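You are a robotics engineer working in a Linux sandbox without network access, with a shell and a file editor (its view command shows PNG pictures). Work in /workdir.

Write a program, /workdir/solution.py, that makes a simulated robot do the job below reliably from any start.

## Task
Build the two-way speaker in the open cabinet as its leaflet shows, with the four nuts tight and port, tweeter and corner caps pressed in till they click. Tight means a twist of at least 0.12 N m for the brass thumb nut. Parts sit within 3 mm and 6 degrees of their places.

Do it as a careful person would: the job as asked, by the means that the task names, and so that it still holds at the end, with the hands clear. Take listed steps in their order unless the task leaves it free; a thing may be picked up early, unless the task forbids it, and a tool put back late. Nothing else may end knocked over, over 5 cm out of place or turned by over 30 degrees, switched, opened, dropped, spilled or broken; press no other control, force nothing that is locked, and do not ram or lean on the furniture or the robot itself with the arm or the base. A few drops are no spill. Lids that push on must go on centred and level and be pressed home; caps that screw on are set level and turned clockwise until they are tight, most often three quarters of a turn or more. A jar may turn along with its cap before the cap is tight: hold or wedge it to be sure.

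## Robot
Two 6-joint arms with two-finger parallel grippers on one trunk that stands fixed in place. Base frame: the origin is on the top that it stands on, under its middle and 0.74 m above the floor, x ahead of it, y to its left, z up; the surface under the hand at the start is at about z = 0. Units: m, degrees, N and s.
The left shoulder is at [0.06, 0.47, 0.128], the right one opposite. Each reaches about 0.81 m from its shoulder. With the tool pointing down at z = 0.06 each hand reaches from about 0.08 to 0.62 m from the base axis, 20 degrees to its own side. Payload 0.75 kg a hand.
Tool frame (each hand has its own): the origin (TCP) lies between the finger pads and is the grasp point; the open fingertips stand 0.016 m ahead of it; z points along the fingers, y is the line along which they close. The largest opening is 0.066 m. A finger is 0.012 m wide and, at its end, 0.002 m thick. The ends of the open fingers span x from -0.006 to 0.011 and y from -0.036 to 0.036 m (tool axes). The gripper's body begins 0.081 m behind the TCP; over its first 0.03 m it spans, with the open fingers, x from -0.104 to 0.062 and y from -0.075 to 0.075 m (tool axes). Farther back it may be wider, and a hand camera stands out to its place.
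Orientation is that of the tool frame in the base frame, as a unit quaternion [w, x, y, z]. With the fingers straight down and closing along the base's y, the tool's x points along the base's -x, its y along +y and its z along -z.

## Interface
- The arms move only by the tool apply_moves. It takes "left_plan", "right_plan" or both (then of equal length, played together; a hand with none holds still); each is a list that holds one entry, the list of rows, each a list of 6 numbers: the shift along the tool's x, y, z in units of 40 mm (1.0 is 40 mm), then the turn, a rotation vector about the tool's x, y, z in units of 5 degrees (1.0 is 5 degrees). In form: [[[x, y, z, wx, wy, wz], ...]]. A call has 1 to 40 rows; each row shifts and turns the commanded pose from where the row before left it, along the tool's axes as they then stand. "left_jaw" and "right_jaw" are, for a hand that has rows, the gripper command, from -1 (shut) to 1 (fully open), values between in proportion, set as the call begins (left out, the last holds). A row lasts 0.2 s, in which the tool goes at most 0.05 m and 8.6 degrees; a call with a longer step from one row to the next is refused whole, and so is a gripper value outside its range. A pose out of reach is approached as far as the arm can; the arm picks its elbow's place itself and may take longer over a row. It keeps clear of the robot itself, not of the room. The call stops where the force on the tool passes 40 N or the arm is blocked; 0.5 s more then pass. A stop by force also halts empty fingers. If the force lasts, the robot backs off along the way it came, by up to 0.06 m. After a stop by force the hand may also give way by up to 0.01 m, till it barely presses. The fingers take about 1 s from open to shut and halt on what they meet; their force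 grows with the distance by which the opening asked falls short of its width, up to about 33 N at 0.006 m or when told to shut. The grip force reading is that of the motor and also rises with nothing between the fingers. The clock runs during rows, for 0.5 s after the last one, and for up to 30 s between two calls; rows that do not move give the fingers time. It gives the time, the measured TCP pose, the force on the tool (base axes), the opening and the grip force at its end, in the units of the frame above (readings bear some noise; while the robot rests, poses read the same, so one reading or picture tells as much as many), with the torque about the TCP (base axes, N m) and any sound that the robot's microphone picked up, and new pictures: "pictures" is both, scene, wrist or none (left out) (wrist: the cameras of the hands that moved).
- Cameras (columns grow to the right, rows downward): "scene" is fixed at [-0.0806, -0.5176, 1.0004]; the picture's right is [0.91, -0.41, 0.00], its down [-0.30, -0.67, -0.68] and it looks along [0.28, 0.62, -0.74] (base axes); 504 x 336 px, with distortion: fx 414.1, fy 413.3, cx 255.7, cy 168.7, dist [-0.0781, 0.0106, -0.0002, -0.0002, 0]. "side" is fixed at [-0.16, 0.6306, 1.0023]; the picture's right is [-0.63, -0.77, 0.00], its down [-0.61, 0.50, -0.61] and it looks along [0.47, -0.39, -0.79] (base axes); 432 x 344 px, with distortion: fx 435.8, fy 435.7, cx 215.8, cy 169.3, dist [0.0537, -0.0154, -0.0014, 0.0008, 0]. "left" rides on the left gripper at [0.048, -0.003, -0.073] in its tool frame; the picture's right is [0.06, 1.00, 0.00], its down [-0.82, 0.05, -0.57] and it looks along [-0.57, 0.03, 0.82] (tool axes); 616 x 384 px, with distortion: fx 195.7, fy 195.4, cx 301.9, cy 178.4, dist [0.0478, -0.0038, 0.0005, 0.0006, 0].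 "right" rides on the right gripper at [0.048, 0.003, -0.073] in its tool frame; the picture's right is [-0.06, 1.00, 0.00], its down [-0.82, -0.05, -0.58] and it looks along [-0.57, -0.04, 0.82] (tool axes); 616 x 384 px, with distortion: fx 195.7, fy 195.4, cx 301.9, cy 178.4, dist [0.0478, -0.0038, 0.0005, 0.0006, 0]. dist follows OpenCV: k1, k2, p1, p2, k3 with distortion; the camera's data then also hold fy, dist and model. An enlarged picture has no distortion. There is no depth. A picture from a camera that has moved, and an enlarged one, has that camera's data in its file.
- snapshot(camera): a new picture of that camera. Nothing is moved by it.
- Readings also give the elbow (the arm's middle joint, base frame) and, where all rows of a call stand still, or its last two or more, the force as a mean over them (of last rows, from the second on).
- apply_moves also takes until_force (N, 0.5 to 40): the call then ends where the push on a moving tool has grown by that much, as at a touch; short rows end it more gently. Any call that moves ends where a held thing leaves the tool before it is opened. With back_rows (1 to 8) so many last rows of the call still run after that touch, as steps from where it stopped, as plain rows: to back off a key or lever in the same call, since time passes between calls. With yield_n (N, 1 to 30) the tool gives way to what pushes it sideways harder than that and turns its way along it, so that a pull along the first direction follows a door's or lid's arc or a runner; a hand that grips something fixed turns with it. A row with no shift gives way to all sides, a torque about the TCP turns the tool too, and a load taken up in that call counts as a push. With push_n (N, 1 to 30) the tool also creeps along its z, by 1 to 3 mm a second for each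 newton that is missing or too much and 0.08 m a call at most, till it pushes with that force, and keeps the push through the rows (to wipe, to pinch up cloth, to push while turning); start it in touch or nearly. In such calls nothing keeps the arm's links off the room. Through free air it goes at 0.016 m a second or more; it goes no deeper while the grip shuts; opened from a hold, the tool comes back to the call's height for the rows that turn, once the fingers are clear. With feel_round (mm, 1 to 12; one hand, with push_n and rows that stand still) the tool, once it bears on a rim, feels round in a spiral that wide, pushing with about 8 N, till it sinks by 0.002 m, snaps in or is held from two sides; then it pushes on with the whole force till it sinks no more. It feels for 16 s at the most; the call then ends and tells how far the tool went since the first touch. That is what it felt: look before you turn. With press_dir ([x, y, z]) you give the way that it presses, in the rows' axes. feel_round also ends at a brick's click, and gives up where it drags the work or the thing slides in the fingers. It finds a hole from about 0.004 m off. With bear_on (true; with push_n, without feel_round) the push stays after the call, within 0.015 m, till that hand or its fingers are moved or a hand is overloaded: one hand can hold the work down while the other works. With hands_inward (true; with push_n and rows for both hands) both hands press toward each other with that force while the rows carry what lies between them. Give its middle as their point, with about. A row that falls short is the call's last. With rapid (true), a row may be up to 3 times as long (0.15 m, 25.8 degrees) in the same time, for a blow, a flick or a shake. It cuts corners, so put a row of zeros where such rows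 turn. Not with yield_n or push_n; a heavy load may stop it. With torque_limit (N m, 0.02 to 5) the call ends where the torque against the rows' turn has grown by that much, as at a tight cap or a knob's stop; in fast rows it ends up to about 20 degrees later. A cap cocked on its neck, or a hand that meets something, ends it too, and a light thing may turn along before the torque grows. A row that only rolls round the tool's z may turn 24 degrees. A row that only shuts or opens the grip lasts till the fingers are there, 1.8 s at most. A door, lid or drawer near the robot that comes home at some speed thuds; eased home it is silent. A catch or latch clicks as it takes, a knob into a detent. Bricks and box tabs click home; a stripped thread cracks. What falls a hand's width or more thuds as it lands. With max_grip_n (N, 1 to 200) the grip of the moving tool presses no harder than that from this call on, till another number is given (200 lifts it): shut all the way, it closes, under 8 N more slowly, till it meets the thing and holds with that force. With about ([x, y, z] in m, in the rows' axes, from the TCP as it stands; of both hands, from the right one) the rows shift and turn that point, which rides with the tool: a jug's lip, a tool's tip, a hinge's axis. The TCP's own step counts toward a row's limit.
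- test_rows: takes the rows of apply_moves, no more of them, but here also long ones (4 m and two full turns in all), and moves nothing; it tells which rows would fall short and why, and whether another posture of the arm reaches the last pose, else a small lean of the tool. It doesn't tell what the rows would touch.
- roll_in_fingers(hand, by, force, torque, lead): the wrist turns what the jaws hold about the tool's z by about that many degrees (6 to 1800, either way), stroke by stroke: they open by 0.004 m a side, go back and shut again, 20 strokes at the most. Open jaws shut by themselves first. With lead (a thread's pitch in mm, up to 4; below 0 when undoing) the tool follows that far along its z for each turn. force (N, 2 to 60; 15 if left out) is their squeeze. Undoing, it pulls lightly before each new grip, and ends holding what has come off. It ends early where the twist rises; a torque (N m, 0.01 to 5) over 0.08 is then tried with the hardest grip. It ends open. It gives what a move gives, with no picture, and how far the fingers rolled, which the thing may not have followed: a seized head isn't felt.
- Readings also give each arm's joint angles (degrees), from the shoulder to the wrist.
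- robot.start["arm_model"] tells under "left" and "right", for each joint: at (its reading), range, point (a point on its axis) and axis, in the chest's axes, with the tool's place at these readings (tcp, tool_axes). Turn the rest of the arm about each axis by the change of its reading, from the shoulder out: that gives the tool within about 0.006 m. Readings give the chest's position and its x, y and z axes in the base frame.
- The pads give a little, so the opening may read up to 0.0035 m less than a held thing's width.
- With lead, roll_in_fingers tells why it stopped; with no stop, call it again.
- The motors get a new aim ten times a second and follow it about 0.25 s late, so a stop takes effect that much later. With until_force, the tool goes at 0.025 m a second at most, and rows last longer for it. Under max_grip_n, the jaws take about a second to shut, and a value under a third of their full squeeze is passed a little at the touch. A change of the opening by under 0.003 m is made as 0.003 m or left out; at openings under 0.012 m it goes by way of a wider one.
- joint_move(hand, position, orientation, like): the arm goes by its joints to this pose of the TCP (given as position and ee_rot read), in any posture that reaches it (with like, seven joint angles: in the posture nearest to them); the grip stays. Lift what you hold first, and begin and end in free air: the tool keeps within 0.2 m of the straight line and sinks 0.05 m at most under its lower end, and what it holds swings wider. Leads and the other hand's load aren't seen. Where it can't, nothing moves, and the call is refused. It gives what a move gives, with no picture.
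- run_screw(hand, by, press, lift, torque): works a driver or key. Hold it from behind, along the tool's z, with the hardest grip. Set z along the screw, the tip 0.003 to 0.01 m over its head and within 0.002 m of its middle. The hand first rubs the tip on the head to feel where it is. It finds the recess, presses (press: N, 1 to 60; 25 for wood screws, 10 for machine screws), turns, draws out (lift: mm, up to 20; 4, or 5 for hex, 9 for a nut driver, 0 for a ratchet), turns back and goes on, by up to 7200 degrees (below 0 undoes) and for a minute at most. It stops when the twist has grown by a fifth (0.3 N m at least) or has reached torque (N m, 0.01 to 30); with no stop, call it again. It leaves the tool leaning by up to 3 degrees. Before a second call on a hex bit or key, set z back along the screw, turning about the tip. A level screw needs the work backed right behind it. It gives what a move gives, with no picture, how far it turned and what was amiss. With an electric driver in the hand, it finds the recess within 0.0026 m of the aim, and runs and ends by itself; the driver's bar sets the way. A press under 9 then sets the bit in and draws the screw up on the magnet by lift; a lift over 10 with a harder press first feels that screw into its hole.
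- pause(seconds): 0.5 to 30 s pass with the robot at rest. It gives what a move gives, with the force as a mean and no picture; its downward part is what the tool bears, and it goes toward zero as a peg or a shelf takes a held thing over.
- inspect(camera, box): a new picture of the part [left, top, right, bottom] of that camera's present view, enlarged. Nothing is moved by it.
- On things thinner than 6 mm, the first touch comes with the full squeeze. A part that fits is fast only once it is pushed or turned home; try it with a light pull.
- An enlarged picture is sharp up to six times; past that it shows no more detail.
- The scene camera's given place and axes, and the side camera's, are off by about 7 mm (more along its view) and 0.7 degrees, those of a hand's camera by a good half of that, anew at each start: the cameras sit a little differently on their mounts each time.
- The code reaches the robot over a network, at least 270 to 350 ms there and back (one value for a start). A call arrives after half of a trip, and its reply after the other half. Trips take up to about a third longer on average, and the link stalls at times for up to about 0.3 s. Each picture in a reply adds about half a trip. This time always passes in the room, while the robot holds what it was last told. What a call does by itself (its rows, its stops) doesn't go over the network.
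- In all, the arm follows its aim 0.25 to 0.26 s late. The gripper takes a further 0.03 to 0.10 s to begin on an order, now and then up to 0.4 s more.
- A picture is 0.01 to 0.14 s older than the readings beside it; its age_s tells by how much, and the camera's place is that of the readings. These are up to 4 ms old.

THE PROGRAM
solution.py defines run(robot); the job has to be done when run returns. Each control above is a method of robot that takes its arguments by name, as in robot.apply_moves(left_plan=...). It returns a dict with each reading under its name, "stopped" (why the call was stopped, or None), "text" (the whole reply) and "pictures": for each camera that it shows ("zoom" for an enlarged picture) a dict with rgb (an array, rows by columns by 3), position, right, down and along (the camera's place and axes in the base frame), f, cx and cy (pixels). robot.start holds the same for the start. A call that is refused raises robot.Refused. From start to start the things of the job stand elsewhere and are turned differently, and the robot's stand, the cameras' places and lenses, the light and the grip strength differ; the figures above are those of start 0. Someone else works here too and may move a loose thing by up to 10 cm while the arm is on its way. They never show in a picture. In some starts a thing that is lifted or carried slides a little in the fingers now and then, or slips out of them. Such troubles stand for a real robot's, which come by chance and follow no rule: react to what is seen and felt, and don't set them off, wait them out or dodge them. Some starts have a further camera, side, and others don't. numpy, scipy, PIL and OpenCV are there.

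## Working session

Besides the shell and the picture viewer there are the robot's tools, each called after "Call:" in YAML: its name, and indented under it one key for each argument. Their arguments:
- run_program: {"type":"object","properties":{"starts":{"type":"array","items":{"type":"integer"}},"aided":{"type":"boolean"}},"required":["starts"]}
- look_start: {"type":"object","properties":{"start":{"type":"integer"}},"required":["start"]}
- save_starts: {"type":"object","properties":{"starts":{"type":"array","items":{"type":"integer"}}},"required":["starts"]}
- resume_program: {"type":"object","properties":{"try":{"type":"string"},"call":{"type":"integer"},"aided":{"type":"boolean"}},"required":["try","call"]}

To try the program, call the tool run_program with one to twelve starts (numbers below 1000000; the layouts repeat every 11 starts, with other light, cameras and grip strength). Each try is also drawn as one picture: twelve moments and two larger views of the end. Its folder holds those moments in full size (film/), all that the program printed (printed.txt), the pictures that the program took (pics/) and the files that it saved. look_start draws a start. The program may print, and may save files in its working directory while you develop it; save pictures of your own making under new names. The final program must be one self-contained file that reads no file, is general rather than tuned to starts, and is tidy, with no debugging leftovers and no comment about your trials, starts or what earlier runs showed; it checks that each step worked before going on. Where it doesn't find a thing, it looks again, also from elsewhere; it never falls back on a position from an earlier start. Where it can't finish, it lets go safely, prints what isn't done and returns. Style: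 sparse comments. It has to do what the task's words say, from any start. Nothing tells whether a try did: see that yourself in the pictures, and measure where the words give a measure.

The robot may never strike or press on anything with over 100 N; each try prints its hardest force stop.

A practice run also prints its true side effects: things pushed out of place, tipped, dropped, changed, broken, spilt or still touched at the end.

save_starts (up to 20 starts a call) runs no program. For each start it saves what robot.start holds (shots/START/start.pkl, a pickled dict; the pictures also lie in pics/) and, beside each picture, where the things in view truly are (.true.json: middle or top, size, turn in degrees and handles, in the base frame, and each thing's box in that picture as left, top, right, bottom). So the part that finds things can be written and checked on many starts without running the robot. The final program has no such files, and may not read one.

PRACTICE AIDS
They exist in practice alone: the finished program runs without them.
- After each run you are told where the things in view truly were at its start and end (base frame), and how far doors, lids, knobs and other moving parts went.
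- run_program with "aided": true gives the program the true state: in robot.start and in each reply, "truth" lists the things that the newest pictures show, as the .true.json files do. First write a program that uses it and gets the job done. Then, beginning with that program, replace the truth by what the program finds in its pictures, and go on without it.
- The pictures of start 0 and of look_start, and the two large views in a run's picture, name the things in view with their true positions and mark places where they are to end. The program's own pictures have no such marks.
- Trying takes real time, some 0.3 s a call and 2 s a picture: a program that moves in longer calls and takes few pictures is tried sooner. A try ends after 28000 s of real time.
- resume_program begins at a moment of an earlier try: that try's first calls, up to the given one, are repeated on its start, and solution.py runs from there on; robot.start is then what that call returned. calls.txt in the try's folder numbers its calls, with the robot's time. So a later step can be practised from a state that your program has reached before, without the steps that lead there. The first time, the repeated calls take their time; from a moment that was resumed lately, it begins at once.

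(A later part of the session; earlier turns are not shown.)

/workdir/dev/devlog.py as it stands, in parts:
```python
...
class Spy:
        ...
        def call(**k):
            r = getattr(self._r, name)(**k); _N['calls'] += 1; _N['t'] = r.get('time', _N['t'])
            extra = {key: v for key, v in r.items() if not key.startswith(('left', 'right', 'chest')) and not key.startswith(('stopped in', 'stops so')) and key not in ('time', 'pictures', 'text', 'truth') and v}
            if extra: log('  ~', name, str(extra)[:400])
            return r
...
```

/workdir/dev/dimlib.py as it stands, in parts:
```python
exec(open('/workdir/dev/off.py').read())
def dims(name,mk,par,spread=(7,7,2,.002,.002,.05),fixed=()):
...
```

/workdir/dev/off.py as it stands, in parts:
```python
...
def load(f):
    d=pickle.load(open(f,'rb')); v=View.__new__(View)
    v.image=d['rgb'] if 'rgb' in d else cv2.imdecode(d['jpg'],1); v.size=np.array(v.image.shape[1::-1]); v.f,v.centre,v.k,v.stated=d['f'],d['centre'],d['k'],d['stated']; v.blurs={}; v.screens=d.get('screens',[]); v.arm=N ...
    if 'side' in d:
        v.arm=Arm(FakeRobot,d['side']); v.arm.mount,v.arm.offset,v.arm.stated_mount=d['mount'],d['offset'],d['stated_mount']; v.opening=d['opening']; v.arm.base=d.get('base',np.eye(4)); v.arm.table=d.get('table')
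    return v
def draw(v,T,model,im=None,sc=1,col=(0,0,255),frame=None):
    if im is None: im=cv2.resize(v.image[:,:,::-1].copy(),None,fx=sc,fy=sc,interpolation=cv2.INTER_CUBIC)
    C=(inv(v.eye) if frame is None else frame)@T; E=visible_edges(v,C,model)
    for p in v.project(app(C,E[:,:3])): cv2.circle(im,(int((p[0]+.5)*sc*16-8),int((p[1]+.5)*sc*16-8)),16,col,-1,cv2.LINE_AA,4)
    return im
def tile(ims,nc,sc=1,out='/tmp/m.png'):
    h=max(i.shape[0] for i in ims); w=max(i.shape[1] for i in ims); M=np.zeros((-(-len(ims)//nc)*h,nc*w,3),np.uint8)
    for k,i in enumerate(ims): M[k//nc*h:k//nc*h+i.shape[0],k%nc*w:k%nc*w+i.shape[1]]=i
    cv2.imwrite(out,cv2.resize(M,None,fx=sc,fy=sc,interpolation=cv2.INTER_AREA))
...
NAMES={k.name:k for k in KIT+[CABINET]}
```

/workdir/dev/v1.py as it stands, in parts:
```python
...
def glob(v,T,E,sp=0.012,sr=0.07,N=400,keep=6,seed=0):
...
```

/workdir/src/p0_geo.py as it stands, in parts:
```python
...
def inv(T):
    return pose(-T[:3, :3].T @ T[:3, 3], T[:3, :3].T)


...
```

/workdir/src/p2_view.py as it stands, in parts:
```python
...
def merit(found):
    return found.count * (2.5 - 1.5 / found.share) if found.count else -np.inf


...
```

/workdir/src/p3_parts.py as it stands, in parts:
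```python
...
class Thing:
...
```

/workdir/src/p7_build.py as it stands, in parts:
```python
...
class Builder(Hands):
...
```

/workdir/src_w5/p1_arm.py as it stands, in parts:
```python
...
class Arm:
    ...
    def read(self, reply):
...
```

Call:
run_program:
  starts: [0,1,5,7,9]

```text
start 0: the program ran to its end; ended at 1935 s after 752 calls; force stops 0; side effects: none; picture: runs/024_start0/film.png
truly, at the start (base frame, m): open speaker cabinet middle [0.378, 0.306, 0.049], turned -92.0 degrees; crossover board middle [0.084, 0.141, 0.013], turned 17.0 degrees; wooden brace middle [0.478, 0.625, 0.015], turned -180.0 degrees; damping block middle [0.257, 0.179, 0.015], turned 60.0 degrees; damping block middle [0.483, 0.115, 0.015], turned -120.0 degrees; speaker baffle middle [0.395, 0.513, 0.022], turned -92.0 degrees; square woofer middle [0.373, 0.147, 0.028], turned -95.0 degrees; orange washer middle [0.178, 0.181, 0.003], turned -175.0 degrees; orange washer middle [0.283, -0.08, 0.003], turned -157.0 degrees; orange washer middle [0.177, 0.016, 0.003], turned -62.0 degrees; orange washer middle [0.168, 0.132, 0.003], turned 95.0 degrees; port tube middle [0.363, 0.009, 0.024], turned 180.0 degrees; dome tweeter middle [0.344, -0.078, 0.014], turned 179.0 degrees; brass thumb nut middle [0.312, -0.002, 0.006], turned 174.0 degrees; grey corner cap middle [0.203, 0.334, 0.007], turned -37.0 degrees; brass thumb nut middle [0.226, 0.079, 0.006], turned -62.0 degrees
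truly, at the end (base frame, m): open speaker cabinet middle [0.378, 0.306, 0.049], turned -92.0 degrees; crossover board middle [0.084, 0.141, 0.013], turned 17.0 degrees; wooden brace middle [0.478, 0.625, 0.015], turned -180.0 degrees; damping block middle [0.257, 0.179, 0.015], turned 60.0 degrees; damping block middle [0.483, 0.115, 0.015], turned -120.0 degrees; speaker baffle middle [0.395, 0.513, 0.022], turned -92.0 degrees; square woofer middle [0.373, 0.147, 0.028], turned -95.0 degrees; orange washer middle [0.178, 0.181, 0.003], turned -175.0 degrees; orange washer middle [0.283, -0.08, 0.003], turned -157.0 degrees; orange washer middle [0.177, 0.016, 0.003], turned -62.0 degrees; orange washer middle [0.168, 0.132, 0.003], turned 95.0 degrees; port tube middle [0.363, 0.009, 0.024], turned 180.0 degrees; dome tweeter middle [0.426, -0.153, 0.014], turned -43.0 degrees; brass thumb nut middle [0.312, -0.002, 0.006], turned 174.0 degrees; grey corner cap middle [0.203, 0.334, 0.007], turned -37.0 degrees; brass thumb nut middle [0.226, 0.079, 0.006], turned -62.0 degrees
EXC

start 1: the program ran to its end; ended at 1281 s after 555 calls; force stops 0; side effects: none; picture: runs/024_start1/film.png
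truly, at the start (base frame, m): open speaker cabinet middle [0.24, 0.206, 0.049], turned 93.0 degrees; crossover board middle [0.255, 0.019, 0.013], turned -94.0 degrees; wooden brace middle [0.488, 0.292, 0.015], turned 71.0 degrees; damping block middle [0.491, 0.172, 0.015], turned -7.0 degrees; damping block middle [0.274, -0.098, 0.015], turned -74.0 degrees; speaker baffle middle [0.245, 0.438, 0.026], turned 176.0 degrees; square woofer middle [0.357, 0.036, 0.028], turned -90.0 degrees; orange washer middle [0.523, -0.165, 0.003], turned 76.0 degrees; orange washer middle [0.192, 0.029, 0.003], turned -102.0 degrees; orange washer middle [0.461, -0.099, 0.003], turned -127.0 degrees; orange washer middle [0.195, -0.09, 0.003], turned 52.0 degrees; port tube middle [0.617, -0.078, 0.024], turned 8.0 degrees; dome tweeter middle [0.38, -0.129, 0.014], turned -141.0 degrees; brass thumb nut middle [0.518, -0.117, 0.006], turned 24.0 degrees; grey corner cap middle [0.384, 0.249, 0.007], turned -146.0 degrees; brass thumb nut middle [0.406, 0.12, 0.006], turned 42.0 degrees
truly, at the end (base frame, m): open speaker cabinet middle [0.24, 0.206, 0.049], turned 93.0 degrees; crossover board middle [0.255, 0.019, 0.013], turned -94.0 degrees; wooden brace middle [0.488, 0.292, 0.015], turned 71.0 degrees; damping block middle [0.402, 0.483, 0.015], turned 153.0 degrees; damping block middle [0.274, -0.098, 0.015], turned -74.0 degrees; speaker baffle middle [0.245, 0.438, 0.026], turned 176.0 degrees; square woofer middle [0.357, 0.036, 0.028], turned -90.0 degrees; orange washer middle [0.523, -0.165, 0.003], turned 76.0 degrees; orange washer middle [0.192, 0.029, 0.003], turned -102.0 degrees; orange washer middle [0.461, -0.099, 0.003], turned -127.0 degrees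; orange washer middle [0.195, -0.09, 0.003], turned 52.0 degrees; port tube middle [0.617, -0.078, 0.024], turned 8.0 degrees; dome tweeter middle [0.428, 0.121, 0.014], turned 95.0 degrees; brass thumb nut middle [0.518, -0.117, 0.006], turned 24.0 degrees; brass thumb nut middle [0.395, 0.109, 0.006], turned 41.0 degrees; grey corner cap middle [0.452, 0.453, 0.007], turned 83.0 degrees
EXC

start 5: the program ran to its end; ended at 188 s after 79 calls; force stops 0; side effects: none; picture: runs/024_start5/film.png
truly, at the start (base frame, m): open speaker cabinet middle [0.367, 0.201, 0.049], turned -95.0 degrees; crossover board middle [0.183, 0.079, 0.013], turned -109.0 degrees; wooden brace middle [0.506, 0.476, 0.015], turned 79.0 degrees; damping block middle [0.451, 0.011, 0.015], turned -91.0 degrees; damping block middle [0.483, -0.071, 0.015], turned 180.0 degrees; speaker baffle middle [0.264, 0.445, 0.026], turned -168.0 degrees; square woofer middle [0.306, 0.042, 0.028], turned 90.0 degrees; orange washer middle [0.155, 0.225, 0.003], turned -145.0 degrees; orange washer middle [0.392, 0.053, 0.003], turned -114.0 degrees; orange washer middle [0.321, -0.126, 0.003], turned 48.0 degrees; orange washer middle [0.505, -0.159, 0.003], turned 16.0 degrees; port tube middle [0.56, -0.065, 0.024], turned 93.0 degrees; dome tweeter middle [0.259, -0.137, 0.014], turned -92.0 degrees; brass thumb nut middle [0.389, 0.005, 0.006], turned 81.0 degrees; grey corner cap middle [0.143, 0.328, 0.007], turned -120.0 degrees; brass thumb nut middle [0.414, -0.08, 0.006], turned 84.0 degrees
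truly, at the end (base frame, m): open speaker cabinet middle [0.367, 0.201, 0.049], turned -95.0 degrees; crossover board middle [0.183, 0.079, 0.013], turned -109.0 degrees; wooden brace middle [0.506, 0.476, 0.015], turned 79.0 degrees; damping block middle [0.451, 0.011, 0.015], turned -91.0 degrees; damping block middle [0.483, -0.071, 0.015], turned 180.0 degrees; speaker baffle middle [0.264, 0.445, 0.026], turned -168.0 degrees; square woofer middle [0.306, 0.042, 0.028], turned 90.0 degrees; orange washer middle [0.155, 0.225, 0.003], turned -145.0 degrees; orange washer middle [0.392, 0.053, 0.003], turned -114.0 degrees; orange washer middle [0.321, -0.126, 0.003], turned 48.0 degrees; orange washer middle [0.505, -0.159, 0.003], turned 16.0 degrees; port tube middle [0.56, -0.065, 0.024], turned 93.0 degrees; dome tweeter middle [0.259, -0.137, 0.014], turned -92.0 degrees; brass thumb nut middle [0.389, 0.005, 0.006], turned 81.0 degrees; grey corner cap middle [0.459, 0.473, 0.007], turned 106.0 degrees; brass thumb nut middle [0.414, -0.08, 0.006], turned 84.0 degrees
EXC

start 7: the program ran to its end; ended at 2384 s after 854 calls; force stops 0; side effects: none; picture: runs/024_start7/film.png
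truly, at the start (base frame, m): open speaker cabinet middle [0.335, 0.198, 0.049], turned -89.0 degrees; crossover board middle [0.108, 0.225, 0.013], turned -178.0 degrees; wooden brace middle [0.448, 0.514, 0.015], turned -135.0 degrees; damping block middle [0.65, -0.077, 0.015], turned 93.0 degrees; damping block middle [0.441, -0.107, 0.015], turned -91.0 degrees; speaker baffle middle [0.336, 0.366, 0.026], turned -94.0 degrees; square woofer middle [0.248, 0.034, 0.028], turned 82.0 degrees; orange washer middle [0.093, 0.004, 0.003], turned -88.0 degrees; orange washer middle [0.423, -0.053, 0.003], turned -139.0 degrees; orange washer middle [0.486, 0.099, 0.003], turned 165.0 degrees; orange washer middle [0.151, 0.115, 0.003], turned 144.0 degrees; port tube middle [0.357, -0.113, 0.024], turned -92.0 degrees; dome tweeter middle [0.439, 0.018, 0.014], turned -104.0 degrees; brass thumb nut middle [0.559, -0.126, 0.006], turned 18.0 degrees; grey corner cap middle [0.119, 0.305, 0.007], turned -10.0 degrees; brass thumb nut middle [0.5, -0.023, 0.006], turned 180.0 degrees
truly, at the end (base frame, m):

start 9: the program ran to its end; ended at 1663 s after 598 calls; force stops 1, the hardest at 43 N; side effects: bx brace is still touched; picture: runs/024_start9/film.png
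truly, at the start (base frame, m): open speaker cabinet middle [0.363, 0.187, 0.049], turned -91.0 degrees; crossover board middle [0.169, 0.126, 0.013], turned -155.0 degrees; wooden brace middle [0.407, 0.505, 0.015], turned -1.0 degrees; damping block middle [0.47, 0.069, 0.015], turned -93.0 degrees; damping block middle [0.473, -0.184, 0.015], turned 99.0 degrees; speaker baffle middle [0.392, 0.36, 0.024], turned -86.0 degrees; square woofer middle [0.327, 0.034, 0.028], turned -94.0 degrees; orange washer middle [0.252, -0.067, 0.003], turned -16.0 degrees; orange washer middle [0.391, -0.068, 0.003], turned 52.0 degrees; orange washer middle [0.035, -0.07, 0.003], turned -39.0 degrees; orange washer middle [0.246, -0.01, 0.003], turned -128.0 degrees; port tube middle [0.126, -0.033, 0.024], turned -129.0 degrees; dome tweeter middle [0.67, -0.062, 0.014], turned 49.0 degrees; brass thumb nut middle [0.419, 0.009, 0.006], turned 117.0 degrees; grey corner cap middle [0.136, 0.266, 0.007], turned -161.0 degrees; brass thumb nut middle [0.141, 0.04, 0.006], turned 54.0 degrees
truly, at the end (base frame, m): open speaker cabinet middle [0.363, 0.187, 0.049], turned -91.0 degrees; crossover board middle [0.169, 0.126, 0.013], turned -155.0 degrees; wooden brace middle [0.174, 0.39, 0.055], turned 116.0 degrees; damping block middle [0.47, 0.069, 0.015], turned -93.0 degrees; damping block middle [0.473, -0.184, 0.015], turned 99.0 degrees; speaker baffle middle [0.399, 0.361, 0.024], turned -88.0 degrees; square woofer middle [0.327, 0.034, 0.028], turned -94.0 degrees; orange washer middle [0.252, -0.067, 0.003], turned -16.0 degrees; orange washer middle [0.391, -0.068, 0.003], turned 52.0 degrees; orange washer middle [0.035, -0.07, 0.003], turned -39.0 degrees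; orange washer middle [0.246, -0.01, 0.003], turned -128.0 degrees; port tube middle [0.126, -0.033, 0.024], turned -129.0 degrees; dome tweeter middle [0.67, -0.062, 0.014], turned 49.0 degrees; brass thumb nut middle [0.419, 0.009, 0.006], turned 117.0 degrees; grey corner cap middle [0.136, 0.266, 0.007], turned -161.0 degrees; brass thumb nut middle [0.272, 0.477, 0.011], turned 86.0 degrees
EXC
```

```bash
cd /workdir && for s in 0 1 5 7 9; do echo "== $s"; grep -E "DROPPED|RIGHTED|TROUBLE|examine|fallen|Error|SETBACK|set down|line [0-9]+, in" runs/024_start$s/log.txt | cut -c1-170 | head -70; done
```

```text
== 0
[125 307s] set down corner cap [217.12 479.37   0.04]
[199 482s] set down corner cap [216.5  480.42   0.04]
[253 621s] TROUBLE corner cap the corner cap could not be picked up
[275 669s] DROPPED thumb nut [440.   -40.    76.88] 21.77
[280 683s] examine thumb nut [(2, 41, 0.74), (0, 14, 0.67), (1, -54, 0.27)] [437.   -24.67]
[300 718s] set down thumb nut [268.98  50.16   1.37]
[305 732s] examine thumb nut [(2, 37, 0.72), (0, -13, 0.54), (1, -58, 0.36)] [268.94  48.82]
[322 769s] set down thumb nut [229.9   10.05   0.13]
[326 777s] examine thumb nut [(1, 105, 1.0), (0, -55, 0.34), (2, -82, 0.33)] [228.16  12.49]
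[343 812s] set down thumb nut [149.71  69.55  -1.16]
[347 818s] examine thumb nut [(0, 79, 0.98), (2, -44, 0.45), (1, -58, 0.39)] [149.54  68.48]
[357 833s] RIGHTED thumb nut 82
[361 839s] set down thumb nut [149.1   69.83  -0.39]
[365 844s] examine thumb nut [(0, 82, 0.99), (2, -52, 0.43), (1, -67, 0.33)] [149.01  69.64]
[379 869s] set down corner cap [215.71 480.33  -0.05]
[447 1039s] set down corner cap [216.03 480.01  -0.13]
[515 1204s] set down corner cap [215.21 480.     0.04]
[556 1318s] TROUBLE corner cap the corner cap could not be picked up
[572 1354s] DROPPED tweeter [440.   -40.    79.81] 20.01
[575 1364s] fallen tweeter [(0.9, 1, array([ 424., -148.])), (0.76, 1, array([ 511., -162.])), (0.52, 1, array([ 435., -217.])), (0.44, 1, array([562.,  92.])), (0.41, 1,
[577 1368s] examine tweeter [(2, -80, 0.39), (0, -108, 0.24), (1, -126, 0.25)] [ 422.42 -147.78]
[580 1379s] examine tweeter [(2, -72, 0.4), (0, -113, 0.3), (1, -118, 0.25)] [ 424.36 -154.24]
[583 1392s] examine tweeter [(2, -124, 0.28), (0, -140, 0.19), (1, -144, 0.25)] [ 420.34 -145.26]
[585 1397s] examine tweeter [(0, -144, 0.18), (1, -154, 0.19), (2, -192, 0.1)] [ 503.73 -159.14]
[588 1408s] examine tweeter [(1, -118, 0.28), (2, -172, 0.12), (0, -188, 0.13)] [ 508.9  -169.48]
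[591 1420s] examine tweeter [(1, -128, 0.3), (0, -153, 0.15), (2, -178, 0.14)] [ 517.78 -160.07]
[593 1425s] examine tweeter [(0, -160, 0.13), (1, -165, 0.16), (2, -198, 0.09)] [ 432.26 -218.56]
[596 1436s] examine tweeter [(1, -119, 0.19), (2, -150, 0.18), (0, -185, 0.14)] [ 440.16 -216.99]
[599 1448s] examine tweeter [(0, -145, 0.15), (1, -148, 0.21), (2, -175, 0.15)] [ 435.94 -202.51]
[601 1454s] fallen tweeter [(0.96, 1, array([ 426., -155.])), (0.72, 1, array([ 506., -166.])), (0.64, 1, array([ 435., -213.])), (0.56, 1, array([ 467., -161.])), (0.86,
[603 1458s] examine tweeter [(2, -76, 0.4), (0, -116, 0.24), (1, -121, 0.28)] [ 422.52 -147.47]
[606 1469s] examine tweeter [(2, -52, 0.42), (1, -118, 0.23), (0, -127, 0.21)] [ 424.5  -154.57]
[609 1481s] examine tweeter [(2, -97, 0.34), (1, -126, 0.26), (0, -146, 0.18)] [ 419.67 -146.21]
[611 1486s] examine tweeter [(2, -68, 0.41), (1, -103, 0.31), (0, -148, 0.13)] [ 422.89 -147.54]
[614 1497s] examine tweeter [(2, -51, 0.45), (1, -108, 0.23), (0, -142, 0.23)] [ 424.58 -154.65]
[617 1510s] examine tweeter [(2, -134, 0.25), (0, -134, 0.21), (1, -137, 0.24)] [ 420.57 -145.26]
[619 1515s] examine tweeter [(1, -136, 0.29), (0, -158, 0.14), (2, -187, 0.11)] [ 516.77 -160.19]
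[622 1527s] examine tweeter [(1, -137, 0.23), (2, -162, 0.12), (0, -196, 0.11)] [ 505.35 -168.21]
[625 1539s] examine tweeter [(1, -124, 0.31), (0, -164, 0.12), (2, -164, 0.17)] [ 513.21 -155.36]
[627 1545s] fallen tweeter [(0.69, 1, array([ 512., -163.])), (0.66, 1, array([ 435., -167.])), (0.64, 1, array([561.,  74.])), (0.53, 1, array([463., 214.])), (0.46, 1, 
[630 1555s] examine tweeter [(0, -94, 0.21), (2, -114, 0.21), (1, -120, 0.14)] [353.18  21.04]
[633 1566s] examine tweeter [(1, -126, 0.14), (0, -166, 0.09), (2, -200, 0.05)] [362.64  41.36]
[636 1577s] examine tweeter [(0, -189, 0.04), (1, -190, 0.09), (2, -214, 0.03)] [348.27  27.37]
[639 1588s] examine tweeter [(0, -152, 0.14), (1, -160, 0.24), (2, -176, 0.14)] [ 513.82 -153.79]
[642 1599s] examine tweeter [(1, -140, 0.2), (2, -194, 0.06), (0, -202, 0.1)] [ 514.16 -171.35]
[645 1611s] examine tweeter [(1, -106, 0.36), (0, -160, 0.13), (2, -168, 0.14)] [ 515.04 -157.44]
[647 1616s] examine tweeter [(1, -142, 0.21), (0, -150, 0.13), (2, -184, 0.12)] [ 438.45 -159.23]
[650 1627s] examine tweeter [(2, -43, 0.43), (1, -103, 0.28), (0, -177, 0.14)] [ 424.68 -154.56]
[653 1639s] examine tweeter [(1, -128, 0.3), (0, -166, 0.12), (2, -184, 0.12)] [ 433.35 -163.28]
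[655 1646s] fallen tweeter [(0.97, 1, array([ 423., -155.])), (0.74, 1, array([ 507., -166.])), (0.63, 1, array([ 435., -215.])), (0.47, 1, array([ 465., -162.])), (0.87,
[657 1650s] examine tweeter [(2, -77, 0.4), (1, -107, 0.31), (0, -118, 0.26)] [ 422.73 -147.58]
[660 1661s] examine tweeter [(2, -56, 0.42), (1, -121, 0.22), (0, -122, 0.24)] [ 424.22 -154.5 ]
[663 1673s] examine tweeter [(1, -138, 0.24), (0, -143, 0.18), (2, -144, 0.21)] [ 424.05 -153.19]
[665 1679s] examine tweeter [(0, -140, 0.19), (1, -151, 0.26), (2, -172, 0.14)] [ 503.68 -158.89]
[668 1690s] examine tweeter [(1, -130, 0.25), (2, -170, 0.13), (0, -207, 0.08)] [ 506.19 -168.5 ]
[671 1702s] examine tweeter [(1, -138, 0.29), (0, -166, 0.12), (2, -184, 0.12)] [ 513.8  -153.67]
[673 1707s] examine tweeter [(1, -150, 0.14), (0, -150, 0.13), (2, -182, 0.11)] [ 441.6  -220.54]
[676 1718s] examine tweeter [(1, -92, 0.29), (2, -154, 0.17), (0, -180, 0.16)] [ 439.78 -237.21]
[679 1730s] examine tweeter [(1, -127, 0.21), (0, -152, 0.13), (2, -162, 0.16)] [ 434.71 -216.87]
[702 1772s] fallen tweeter [(0.64, 1, array([22.,  9.])), (0.6, 1, array([ 20., -30.])), (0.53, 1, array([ 281., -158.])), (0.45, 1, array([ 403., -149.])), (0.89, 1, arr
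[705 1792s] examine tweeter [(2, -77, 0.39), (0, -96, 0.29), (1, -124, 0.27)] [ 422.68 -147.74]
[708 1803s] examine tweeter [(2, -63, 0.42), (1, -119, 0.26), (0, -125, 0.27)] [ 424.35 -154.43]
[711 1816s] examine tweeter [(2, -114, 0.31), (0, -132, 0.21), (1, -138, 0.24)] [ 420.79 -145.78]
[713 1821s] examine tweeter [(0, -142, 0.18), (1, -144, 0.22), (2, -174, 0.14)] [ 502.99 -158.7 ]
[716 1832s] examine tweeter [(1, -135, 0.24), (2, -177, 0.1), (0, -205, 0.09)] [ 508.18 -168.6 ]
[719 1844s] examine tweeter [(1, -136, 0.28), (0, -154, 0.15), (2, -181, 0.13)] [ 524.15 -170.34]
[721 1850s] examine tweeter [(1, -147, 0.16), (0, -168, 0.11), (2, -184, 0.11)] [ 443.45 -223.66]
[724 1861s] examine tweeter [(1, -96, 0.33), (2, -127, 0.21), (0, -188, 0.14)] [ 438.44 -236.41]
[727 1873s] examine tweeter [(0, -157, 0.14), (1, -159, 0.16), (2, -163, 0.16)] [ 434.16 -219.96]
[750 1916s] fallen tweeter [(0.62, 1, array([ 15., -33.])), (0.55, 1, array([14., 47.])), (0.52, 1, array([18.,  6.])), (0.58, 1, array([ 398., -150.])), (0.53, 1, array(
== 1
[71 179s] DROPPED corner cap [420.   420.    44.93] 1.33
[75 186s] examine corner cap [(2, 50, 0.84), (0, 47, 0.89), (1, -48, 0.31)] [441.54 433.65]
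[90 220s] set down corner cap [450.93 429.04   1.12]
[94 230s] examine corner cap [(1, 31, 0.79), (0, -61, 0.22), (2, -98, 0.14)] [445.81 433.75]
[111 265s] set down corner cap [450.08 451.14  -0.05]
[115 271s] examine corner cap [(0, 49, 0.91), (2, 18, 0.68), (1, -40, 0.41)] [452.23 450.89]
[125 286s] RIGHTED corner cap 54
[129 293s] set down corner cap [452.78 451.09   0.54]
[133 299s] examine corner cap [(0, 51, 0.92), (2, 20, 0.69), (1, -48, 0.38)] [452.94 451.19]
[147 324s] set down thumb nut [430.44 351.29   0.62]
[208 437s] DROPPED thumb nut [400.   380.    45.54] -2.36
[212 446s] examine thumb nut [(0, 72, 0.94), (2, -43, 0.46), (1, -49, 0.3)] [406.82 369.27]
[222 461s] RIGHTED thumb nut 14
[226 468s] set down thumb nut [406.27 368.95   0.17]
[230 474s] examine thumb nut [(0, 78, 0.96), (2, -43, 0.46), (1, -55, 0.27)] [406.29 369.07]
[243 504s] DROPPED corner cap [380.  440.   59.2] 17.85
[245 507s] fallen corner cap [(1.0, 1, array([367., 448.])), (0.58, 1, array([508., 566.])), (1.0, 2, array([366., 447.])), (0.58, 2, array([509., 565.]))]
[247 511s] examine corner cap [(1, 40, 0.85), (0, -56, 0.25), (2, -85, 0.2)] [367.22 447.16]
[249 514s] examine corner cap [(1, 43, 0.86), (0, -51, 0.28), (2, -82, 0.21)] [367.16 447.03]
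[263 538s] set down corner cap [409.9  510.43   0.2 ]
[267 544s] examine corner cap [(1, 39, 0.83), (0, -48, 0.3), (2, -78, 0.24)] [410.03 510.75]
[285 587s] set down corner cap [409.88 509.63   2.51]
[289 599s] examine corner cap [(2, 53, 0.85), (0, 49, 0.91), (1, -43, 0.4)] [410.95 509.81]
[303 628s] set down corner cap [409.26 510.48   0.95]
[307 639s] examine corner cap [(1, 30, 0.78), (0, -64, 0.2), (2, -92, 0.16)] [410.35 511.18]
[321 668s] set down corner cap [410.09 510.77  -0.11]
[325 675s] examine corner cap [(0, 49, 0.91), (2, 18, 0.68), (1, -42, 0.25)] [411.37 510.39]
[338 696s] RIGHTED corner cap 95
[342 702s] set down corner cap [410.61 510.38   0.62]
[346 708s] examine corner cap [(0, 47, 0.89), (2, 15, 0.67), (1, -43, 0.4)] [410.68 510.56]
[366 747s] set down damping block [110.87  29.5    0.51]
[382 787s] DROPPED damping block [380. 440.  73.] 7.42
[386 796s] examine damping block [(0, 64, 1.0), (1, -4, 0.56), (2, -11, 0.5)] [404.46 481.33]
[396 813s] RIGHTED damping block 14
[400 819s] set down damping block [402.29 480.76   1.28]
[404 826s] examine damping block [(0, 59, 0.97), (1, -4, 0.56), (2, -11, 0.5)] [403.18 481.07]
[445 911s] set down tweeter [108.38  30.41  -0.95]
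[466 965s] DROPPED tweeter [460.   160.    49.38] 35.49
[468 969s] fallen tweeter [(0.62, 1, array([593., 111.])), (0.59, 1, array([558., 138.])), (0.79, 2, array([389., -16.])), (0.59, 2, array([600., 102.])), (0.56, 2, array
[471 978s] examine tweeter [(1, -125, 0.25), (0, -154, 0.09), (2, -172, 0.07)] [376.93  -3.74]
[474 990s] examine tweeter [(1, -148, 0.12), (0, -154, 0.12), (2, -174, 0.08)] [399.05 -16.44]
[477 1001s] examine tweeter [(1, -146, 0.1), (0, -175, 0.08), (2, -177, 0.09)] [379.06  -9.78]
[480 1013s] examine tweeter [(1, -82, 0.33), (2, -156, 0.18), (0, -168, 0.12)] [598.79 114.12]
[483 1024s] examine tweeter [(1, -153, 0.15), (2, -161, 0.11), (0, -203, 0.1)] [587.43 130.89]
[486 1036s] examine tweeter [(1, -106, 0.33), (2, -158, 0.17), (0, -174, 0.1)] [599.2  121.45]
[488 1041s] examine tweeter [(0, -112, 0.25), (1, -116, 0.28), (2, -170, 0.16)] [573.03 140.15]
[491 1053s] examine tweeter [(1, -139, 0.16), (2, -174, 0.11), (0, -189, 0.13)] [558.94 149.97]
[494 1064s] examine tweeter [(0, -110, 0.24), (1, -112, 0.28), (2, -186, 0.11)] [573.77 142.67]
[496 1069s] fallen tweeter [(0.8, 1, array([560., 152.])), (0.6, 1, array([601., 115.])), (0.42, 1, array([560.,  44.])), (0.66, 2, array([393., -14.])), (0.65, 2, array(
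[498 1072s] examine tweeter [(1, -131, 0.22), (0, -140, 0.19), (2, -172, 0.16)] [567.13 143.06]
[501 1084s] examine tweeter [(1, -138, 0.16), (2, -184, 0.08), (0, -191, 0.13)] [558.46 149.8 ]
[504 1096s] examine tweeter [(0, -120, 0.23), (1, -132, 0.3), (2, -157, 0.19)] [574.05 146.28]
[507 1107s] examine tweeter [(1, -117, 0.2), (0, -136, 0.08), (2, -206, 0.05)] [388.65   1.96]
[510 1118s] examine tweeter [(0, -156, 0.09), (1, -160, 0.09), (2, -170, 0.09)] [394.78 -19.4 ]
[513 1130s] examine tweeter [(1, -118, 0.17), (0, -180, 0.07), (2, -202, 0.05)] [386.69  -1.77]
[516 1142s] examine tweeter [(2, -111, 0.26), (1, -115, 0.34), (0, -158, 0.15)] [591.19 116.9 ]
[519 1153s] examine tweeter [(1, -172, 0.11), (2, -178, 0.09), (0, -208, 0.08)] [593.7 126.8]
[522 1165s] examine tweeter [(1, -133, 0.24), (0, -154, 0.14), (2, -155, 0.18)] [592.85 130.03]
[524 1170s] fallen tweeter [(0.61, 1, array([562., 138.])), (0.6, 1, array([594., 112.])), (0.68, 2, array([386., -19.])), (0.58, 2, array([601., 107.])), (0.55, 2, array
[527 1179s] examine tweeter [(1, -135, 0.13), (0, -172, 0.08), (2, -172, 0.08)] [380.77  -7.24]
[530 1191s] examine tweeter [(0, -152, 0.1), (1, -166, 0.1), (2, -173, 0.09)] [393.47 -20.41]
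[533 1203s] examine tweeter [(1, -132, 0.13), (0, -166, 0.08), (2, -166, 0.1)] [381.55  -7.68]
[536 1215s] examine tweeter [(0, -116, 0.24), (1, -118, 0.27), (2, -169, 0.17)] [572.77 140.2 ]
[539 1226s] examine tweeter [(1, -150, 0.19), (2, -187, 0.08), (0, -203, 0.1)] [566.7 147.8]
[542 1238s] examine tweeter [(0, -110, 0.25), (1, -116, 0.27), (2, -191, 0.11)] [573.75 144.66]
[544 1243s] examine tweeter [(1, -108, 0.28), (0, -140, 0.2), (2, -154, 0.19)] [597.32 109.76]
[547 1255s] examine tweeter [(2, -155, 0.12), (1, -160, 0.13), (0, -208, 0.09)] [599.8  101.82]
[550 1267s] examine tweeter [(1, -109, 0.33), (0, -168, 0.12), (2, -173, 0.13)] [598.93 122.3 ]
[552 1271s] fallen tweeter [(0.63, 1, array([587., 103.])), (0.56, 1, array([559., 145.])), (0.47, 1, array([561., 239.])), (0.91, 2, array([380., -31.])), (0.67, 2, arra
  File "solution.py", line 2008, in run
== 5
[75 180s] DROPPED corner cap [400.   480.    82.41] 9.16
  File "solution.py", line 2008, in run
  File "solution.py", line 2044, in main
  File "solution.py", line 1638, in fetch
    if kind in self.upset and kind.stances[1:] and not self.examine(thing):
  File "solution.py", line 1295, in examine
    log('examine', part.name, [(part.stances.index(s), round(m), round(f.share, 2)) for m, s, f in verdicts], found.T[:2, 3])
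OverflowError: cannot convert float infinity to integer
== 7
[73 181s] set down thumb nut [150.29  49.27  -0.13]
[94 221s] DROPPED thumb nut [360.   -20.    65.64] 25.36
[99 238s] examine thumb nut [(2, 42, 0.74), (0, -6, 0.57), (1, -39, 0.36)] [349.95 -20.46]
[118 285s] set down thumb nut [289.63 509.85   0.22]
[122 296s] examine thumb nut [(1, 90, 0.96), (0, -65, 0.29), (2, -82, 0.33)] [289.9  508.63]
[137 334s] set down thumb nut [289.75 509.55   1.27]
[141 343s] examine thumb nut [(0, 70, 0.93), (2, -40, 0.47), (1, -53, 0.28)] [288.44 508.69]
[151 358s] RIGHTED thumb nut 57
[155 364s] set down thumb nut [287.74 509.1   -0.28]
[159 369s] examine thumb nut [(0, 75, 0.95), (2, -43, 0.46), (1, -53, 0.28)] [287.47 508.94]
[173 395s] set down corner cap [130.34 329.19  -0.48]
[254 669s] set down corner cap [130.76 329.    -0.34]
[335 937s] set down corner cap [131.47 329.38  -0.1 ]
[350 992s] TROUBLE corner cap the corner cap could not be picked up
[365 1023s] DROPPED tweeter [360.    20.    67.12] 22.47
[370 1037s] examine tweeter [(0, 94, 0.88), (1, -99, 0.21), (2, -145, 0.21)] [317.56  -5.91]
[381 1061s] RIGHTED tweeter 16
[385 1067s] set down tweeter [317.48  -6.11  -1.21]
[390 1081s] examine tweeter [(0, 93, 0.88), (1, -116, 0.25), (2, -141, 0.22)] [316.76  -5.84]
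[404 1116s] DROPPED port [400.    20.    82.97] 30.25
[407 1125s] fallen port [(0.82, 1, array([423.,  60.])), (0.49, 1, array([551.,  52.])), (0.58, 2, array([413.,  58.])), (0.42, 2, array([553., 147.])), (0.41, 2, array([
[410 1135s] examine port [(2, 46, 0.7), (0, -70, 0.23), (1, -95, 0.26)] [426.97  67.87]
[412 1139s] examine port [(2, 50, 0.71), (0, -88, 0.22), (1, -89, 0.21)] [427.17  67.8 ]
[429 1174s] set down port [429.49  67.5    4.54]
[433 1184s] examine port [(1, 70, 0.87), (0, -92, 0.2), (2, -184, 0.14)] [437.88  64.12]
[437 1196s] examine port [(1, 75, 0.81), (0, -92, 0.18), (2, -191, 0.13)] [438.31  63.91]
[441 1209s] examine port [(1, 84, 0.9), (0, -83, 0.22), (2, -225, 0.1)] [438.1  64.1]
[445 1222s] examine port [(1, 80, 0.89), (0, -78, 0.24), (2, -218, 0.11)] [438.24  63.83]
[449 1234s] examine port [(1, 112, 0.92), (0, -98, 0.15), (2, -212, 0.11)] [438.16  64.01]
[453 1247s] examine port [(1, 112, 0.92), (0, -95, 0.17), (2, -215, 0.12)] [438.14  64.09]
[457 1260s] examine port [(1, 104, 0.9), (0, -84, 0.22), (2, -226, 0.09)] [438.14  64.1 ]
[461 1273s] examine port [(1, 112, 0.92), (0, -87, 0.2), (2, -204, 0.11)] [438.06  64.07]
[465 1285s] examine port [(1, 109, 0.91), (0, -88, 0.2), (2, -218, 0.09)] [437.94  63.83]
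[469 1298s] examine port [(1, 83, 0.84), (0, -90, 0.19), (2, -202, 0.11)] [438.19  63.89]
[473 1311s] examine port [(1, 112, 0.92), (0, -86, 0.21), (2, -206, 0.11)] [438.04  63.8 ]
[477 1323s] examine port [(1, 95, 0.87), (0, -78, 0.25), (2, -209, 0.11)] [438.32  63.87]
[481 1336s] examine port [(1, 75, 0.87), (0, -84, 0.22), (2, -222, 0.1)] [438.02  63.97]
[483 1343s] TROUBLE port the port could not be picked up
[500 1380s] set down damping block [110.56 -69.85   0.36]
[522 1431s] DROPPED damping block [380.   -20.    59.56] 35.81
[528 1451s] examine damping block [(0, 59, 1.0), (1, 23, 0.84), (2, 2, 0.62)] [394.41   8.18]
[538 1468s] RIGHTED damping block 16
[542 1475s] set down damping block [395.13   6.15   0.45]
[546 1482s] examine damping block [(0, 59, 1.0), (1, 20, 0.8), (2, -11, 0.52)] [394.97   6.33]
[560 1518s] DROPPED thumb nut [460.   480.    83.03] 35.58
[564 1526s] examine thumb nut [(2, 47, 0.76), (0, 14, 0.67), (1, -48, 0.31)] [459.73 484.73]
[579 1566s] set down thumb nut [109.94 129.51  -0.36]
[584 1581s] examine thumb nut [(1, 84, 0.95), (0, -68, 0.28), (2, -75, 0.35)] [109.16 128.15]
[602 1623s] set down thumb nut [249.14 510.42   1.53]
[606 1633s] examine thumb nut [(0, 76, 0.96), (2, -48, 0.44), (1, -64, 0.38)] [246.04 505.9 ]
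[616 1648s] RIGHTED thumb nut 56
[620 1654s] set down thumb nut [246.29 506.37  -0.31]
[624 1659s] examine thumb nut [(0, 66, 0.92), (2, -45, 0.45), (1, -53, 0.28)] [245.59 505.96]
[690 1886s] set down corner cap [131.19 328.61  -0.48]
[771 2151s] set down corner cap [130.4  328.73  -0.17]
[812 2298s] TROUBLE corner cap the corner cap could not be picked up
[831 2340s] DROPPED brace [460.   480.    81.46] 20.12
[835 2349s] examine brace [(0, 66, 1.0), (1, 12, 0.75), (2, -24, 0.45)] [492.86 534.42]
[845 2366s] RIGHTED brace 14
[849 2373s] set down brace [492.8  534.93   0.67]
[853 2379s] examine brace [(0, 66, 1.0), (1, 12, 0.75), (2, -24, 0.45)] [492.95 533.89]
== 9
[75 182s] DROPPED corner cap [200.   360.    44.79] 25.74
[79 189s] examine corner cap [(2, 55, 0.86), (0, 51, 0.92), (1, -51, 0.29)] [205.55 353.16]
[99 230s] set down corner cap [170.62 329.31   0.44]
[103 239s] examine corner cap [(1, 28, 0.77), (0, -68, 0.17), (2, -88, 0.19)] [170.65 329.44]
[118 304s] examine corner cap [(1, 25, 0.75), (0, -68, 0.17), (2, -88, 0.19)] [170.59 329.3 ]
[133 371s] examine corner cap [(1, 25, 0.75), (0, -68, 0.17), (2, -90, 0.18)] [170.25 329.48]
[148 437s] examine corner cap [(1, 20, 0.72), (0, -65, 0.2), (2, -94, 0.16)] [170.27 329.37]
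[163 499s] examine corner cap [(1, 25, 0.75), (0, -71, 0.16), (2, -98, 0.14)] [170.63 329.41]
[178 565s] examine corner cap [(1, 18, 0.71), (0, -68, 0.18), (2, -89, 0.19)] [170.56 329.45]
[195 596s] set down corner cap [109.56 190.23   0.21]
[199 602s] examine corner cap [(1, 24, 0.74), (0, -55, 0.26), (2, -87, 0.2)] [109.68 189.14]
[213 624s] set down corner cap [109.8  189.75   0.08]
[217 630s] examine corner cap [(1, 20, 0.72), (0, -55, 0.26), (2, -92, 0.16)] [106.28 187.44]
[231 652s] set down corner cap [107.34 187.39   0.2 ]
[235 657s] examine corner cap [(1, 28, 0.77), (0, -55, 0.26), (2, -87, 0.2)] [107.6  186.07]
[249 679s] set down corner cap [107.5  185.92   0.21]
[253 684s] examine corner cap [(1, 20, 0.72), (0, -59, 0.23), (2, -90, 0.18)] [106.4  184.42]
[267 707s] set down corner cap [106.35 184.69   0.33]
[271 712s] examine corner cap [(1, 20, 0.72), (0, -58, 0.25), (2, -89, 0.19)] [104.67 182.42]
[286 751s] set down corner cap [109.7  190.21   1.69]
[290 760s] examine corner cap [(0, 43, 0.86), (2, 11, 0.65), (1, -51, 0.29)] [110.41 188.51]
[300 776s] RIGHTED corner cap 225
[304 782s] set down corner cap [109.72 189.09   0.67]
[308 787s] examine corner cap [(0, 43, 0.86), (2, 11, 0.65), (1, -51, 0.29)] [109.82 189.02]
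[326 823s] set down thumb nut [109.95  29.9    0.05]
[361 893s] DROPPED thumb nut [200.   360.    85.84] 0.08
[365 903s] examine thumb nut [(2, 23, 0.68), (0, 11, 0.65), (1, -58, 0.36)] [237.46 382.5 ]
[373 922s] examine thumb nut [(2, 37, 0.72), (0, 7, 0.63), (1, -58, 0.3)] [237.32 382.42]
[388 986s] examine thumb nut [(2, 33, 0.71), (0, 1, 0.61), (1, -48, 0.31)] [237.43 382.41]
[403 1057s] examine thumb nut [(2, 35, 0.72), (0, 9, 0.64), (1, -49, 0.3)] [237.37 382.71]
[417 1089s] set down thumb nut [229.36 429.95   0.44]
[421 1098s] examine thumb nut [(1, 82, 0.91), (0, -61, 0.31), (2, -92, 0.29)] [230.11 431.21]
[436 1156s] examine thumb nut [(1, 78, 0.9), (0, -68, 0.27), (2, -106, 0.25)] [230.01 430.98]
[451 1216s] examine thumb nut [(1, 78, 0.9), (0, -61, 0.31), (2, -106, 0.25)] [230.   431.12]
[466 1276s] examine thumb nut [(1, 82, 0.91), (0, -68, 0.27), (2, -99, 0.27)] [229.76 430.82]
[481 1334s] examine thumb nut [(1, 72, 0.88), (0, -66, 0.29), (2, -102, 0.26)] [229.85 431.17]
[496 1394s] examine thumb nut [(1, 80, 0.9), (0, -64, 0.3), (2, -111, 0.23)] [230.01 431.01]
[507 1418s] TROUBLE thumb nut the thumb nut slipped out of the fingers
[510 1422s] fallen thumb nut [(1.0, 1, array([276., 475.])), (0.91, 2, array([275., 475.]))]
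[512 1426s] examine thumb nut [(1, 74, 0.91), (0, -54, 0.35), (2, -80, 0.33)] [277.05 474.7 ]
[527 1453s] set down brace [211.25 389.38  -0.17]
[546 1497s] DROPPED brace [200.   360.    81.79] 24.31
[550 1504s] examine brace [(1, 12, 0.75), (0, -69, 0.18), (2, -70, 0.15)] [198.22 384.31]
[554 1517s] fallen brace [(1.0, 1, array([171., 412.])), (1.0, 1, array([181., 398.])), (1.0, 1, array([189., 386.])), (1.0, 1, array([202., 367.])), (1.0, 1, array([251.
[556 1521s] examine brace [(1, -24, 0.45), (0, -56, 0.26), (2, -59, 0.23)] [166.68 403.91]
[559 1533s] examine brace [(1, -16, 0.5), (2, -30, 0.31), (0, -44, 0.24)] [178.61 413.59]
[562 1545s] examine brace [(1, -34, 0.39), (0, -40, 0.31), (2, -49, 0.25)] [167.07 412.84]
[564 1551s] examine brace [(1, 23, 0.75), (2, -56, 0.25), (0, -66, 0.2)] [196.01 397.67]
[566 1554s] examine brace [(1, -14, 0.52), (2, -61, 0.22), (0, -64, 0.21)] [195.82 410.47]
[569 1566s] examine brace [(0, -4, 0.57), (2, -7, 0.53), (1, -24, 0.33)] [204.04 400.09]
[576 1590s] examine brace [(1, 12, 0.75), (0, -26, 0.44), (2, -31, 0.41)] [265.46 324.93]
[580 1601s] fallen brace [(1.0, 1, array([263., 339.])), (0.82, 1, array([262., 364.])), (0.81, 1, array([262., 310.])), (0.81, 1, array([262., 351.])), (0.69, 1, array([
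[582 1605s] examine brace [(0, -24, 0.45), (1, -27, 0.42), (2, -31, 0.41)] [264.86 339.17]
[585 1617s] examine brace [(1, 36, 0.86), (2, -7, 0.53), (0, -17, 0.46)] [264.55 338.71]
[588 1628s] examine brace [(0, -26, 0.44), (1, -31, 0.4), (2, -31, 0.41)] [255.94 335.74]
[591 1639s] examine brace [(1, 36, 0.86), (2, -5, 0.54), (0, -18, 0.44)] [265.02 338.97]
  File "solution.py", line 2008, in run
  File "solution.py", line 2044, in main
  File "solution.py", line 1638, in fetch
    if kind in self.upset and kind.stances[1:] and not self.examine(thing):
  File "solution.py", line 1295, in examine
    log('examine', part.name, [(part.stances.index(s), round(m), round(f.share, 2)) for m, s, f in verdicts], found.T[:2, 3])
OverflowError: cannot convert float infinity to integer
```

```bash
cd /workdir && sed -i 's/if found.count else -np.inf/if found.count else -999/' src/p2_view.py && cat > dev/show.py <<'EOF'
# usage: show.py cols scale run:call[,call...]   draws kept views with their fits
exec(open('/workdir/dev/off.py').read())
RAW=os.environ.get('RAW')
def overlay(f,sc=1):
    v=load(f); d=v.d; nm=os.path.basename(f)[:-4]
    k=NAMES[d['kind']].stances[d.get('stance',0)] if 'kind' in d else None
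    if RAW: im=cv2.resize(v.image[:,:,::-1].copy(),None,fx=sc,fy=sc)
    elif 'held' in nm: im=draw(v,d['grip'],k.edges,frame=inv(v.arm.mount),sc=sc)
    elif 'speaker' in nm:
        B=Builder(FakeRobot); B.fitted=[Thing(NAMES[n],T) for n,T in d['fitted']]; im=draw(v,d['T'],B.speaker_edges,sc=sc)
    elif 'post' in d: im=draw(v,d['T'],globals()[d['post']],sc=sc)
    elif 'kind' in d: im=draw(v,d['T'],k.likeness if 'examine' in nm else k.edges,sc=sc)
    else: im=cv2.resize(v.image[:,:,::-1].copy(),None,fx=sc,fy=sc)
    cv2.putText(im,f.split('/')[-3][4:]+' '+nm,(4,14),0,.5,(0,255,255),1); return im
if __name__=='__main__':
    fs=[]
    for arg in sys.argv[3:]:
        run,calls=arg.split(':'); run=glob.glob(f'/workdir/runs/{run}')[0]
        for c in calls.split(','): fs+=sorted(glob.glob(f'{run}/k/{int(c):04d}_*'))
    tile([overlay(f) for f in fs],int(sys.argv[1]),float(sys.argv[2]))
EOF
python3 dev/show.py 4 0.75 024_start0:280,326,577,580 024_start1:75,94,289,466,468 024_start7:410,449 024_start9:550,569; sed -n '/\[103 239s/,/\[118 304s/p' runs/024_start9/log.txt | cut -c1-200; sed -n '/\[433 1184s/,/\[441 1209s/p' runs/024_start7/log.txt | cut -c1-200
```

```text
[103 239s] examine corner cap [(1, 28, 0.77), (0, -68, 0.17), (2, -88, 0.19)] [170.65 329.44]
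[105 248s] sight corner cap 0.79 52 [ 0.38  1.1  -0.43]
[109 266s]   settle [ -5.99  -8.68 -22.83] [-3.14 -4.99 -2.25 -4.42  6.67  3.6 ] [  5.26 -11.03 153.57  36.38  63.65  38.74]
[112 281s]   settle [ -6.1   -8.21 -22.41] [-2.84 -4.96 -2.26 -4.4   6.45  3.58] [  5.55 -11.   153.56  36.39  63.43  38.73]
[115 295s]   settle [ -6.01  -8.21 -22.4 ] [-2.84 -4.96 -2.25 -4.4   6.45  3.58] [  5.55 -11.   153.57  36.39  63.43  38.73]
[115 295s] take corner cap left spin 0.0 pitch 38.0 room 4.75 miss 10.18 high 22.4
[118 304s] examine corner cap [(1, 25, 0.75), (0, -68, 0.17), (2, -88, 0.19)] [170.59 329.3 ]
[433 1184s] examine port [(1, 70, 0.87), (0, -92, 0.2), (2, -184, 0.14)] [437.88  64.12]
[435 1190s] sight port 0.73 81 [13.57  4.71 -0.87]
[437 1196s] examine port [(1, 75, 0.81), (0, -92, 0.18), (2, -191, 0.13)] [438.31  63.91]
[439 1203s] sight port 0.79 106 [ 8.    3.28 -0.61]
[441 1209s] examine port [(1, 84, 0.9), (0, -83, 0.22), (2, -225, 0.1)] [438.1  64.1]
```

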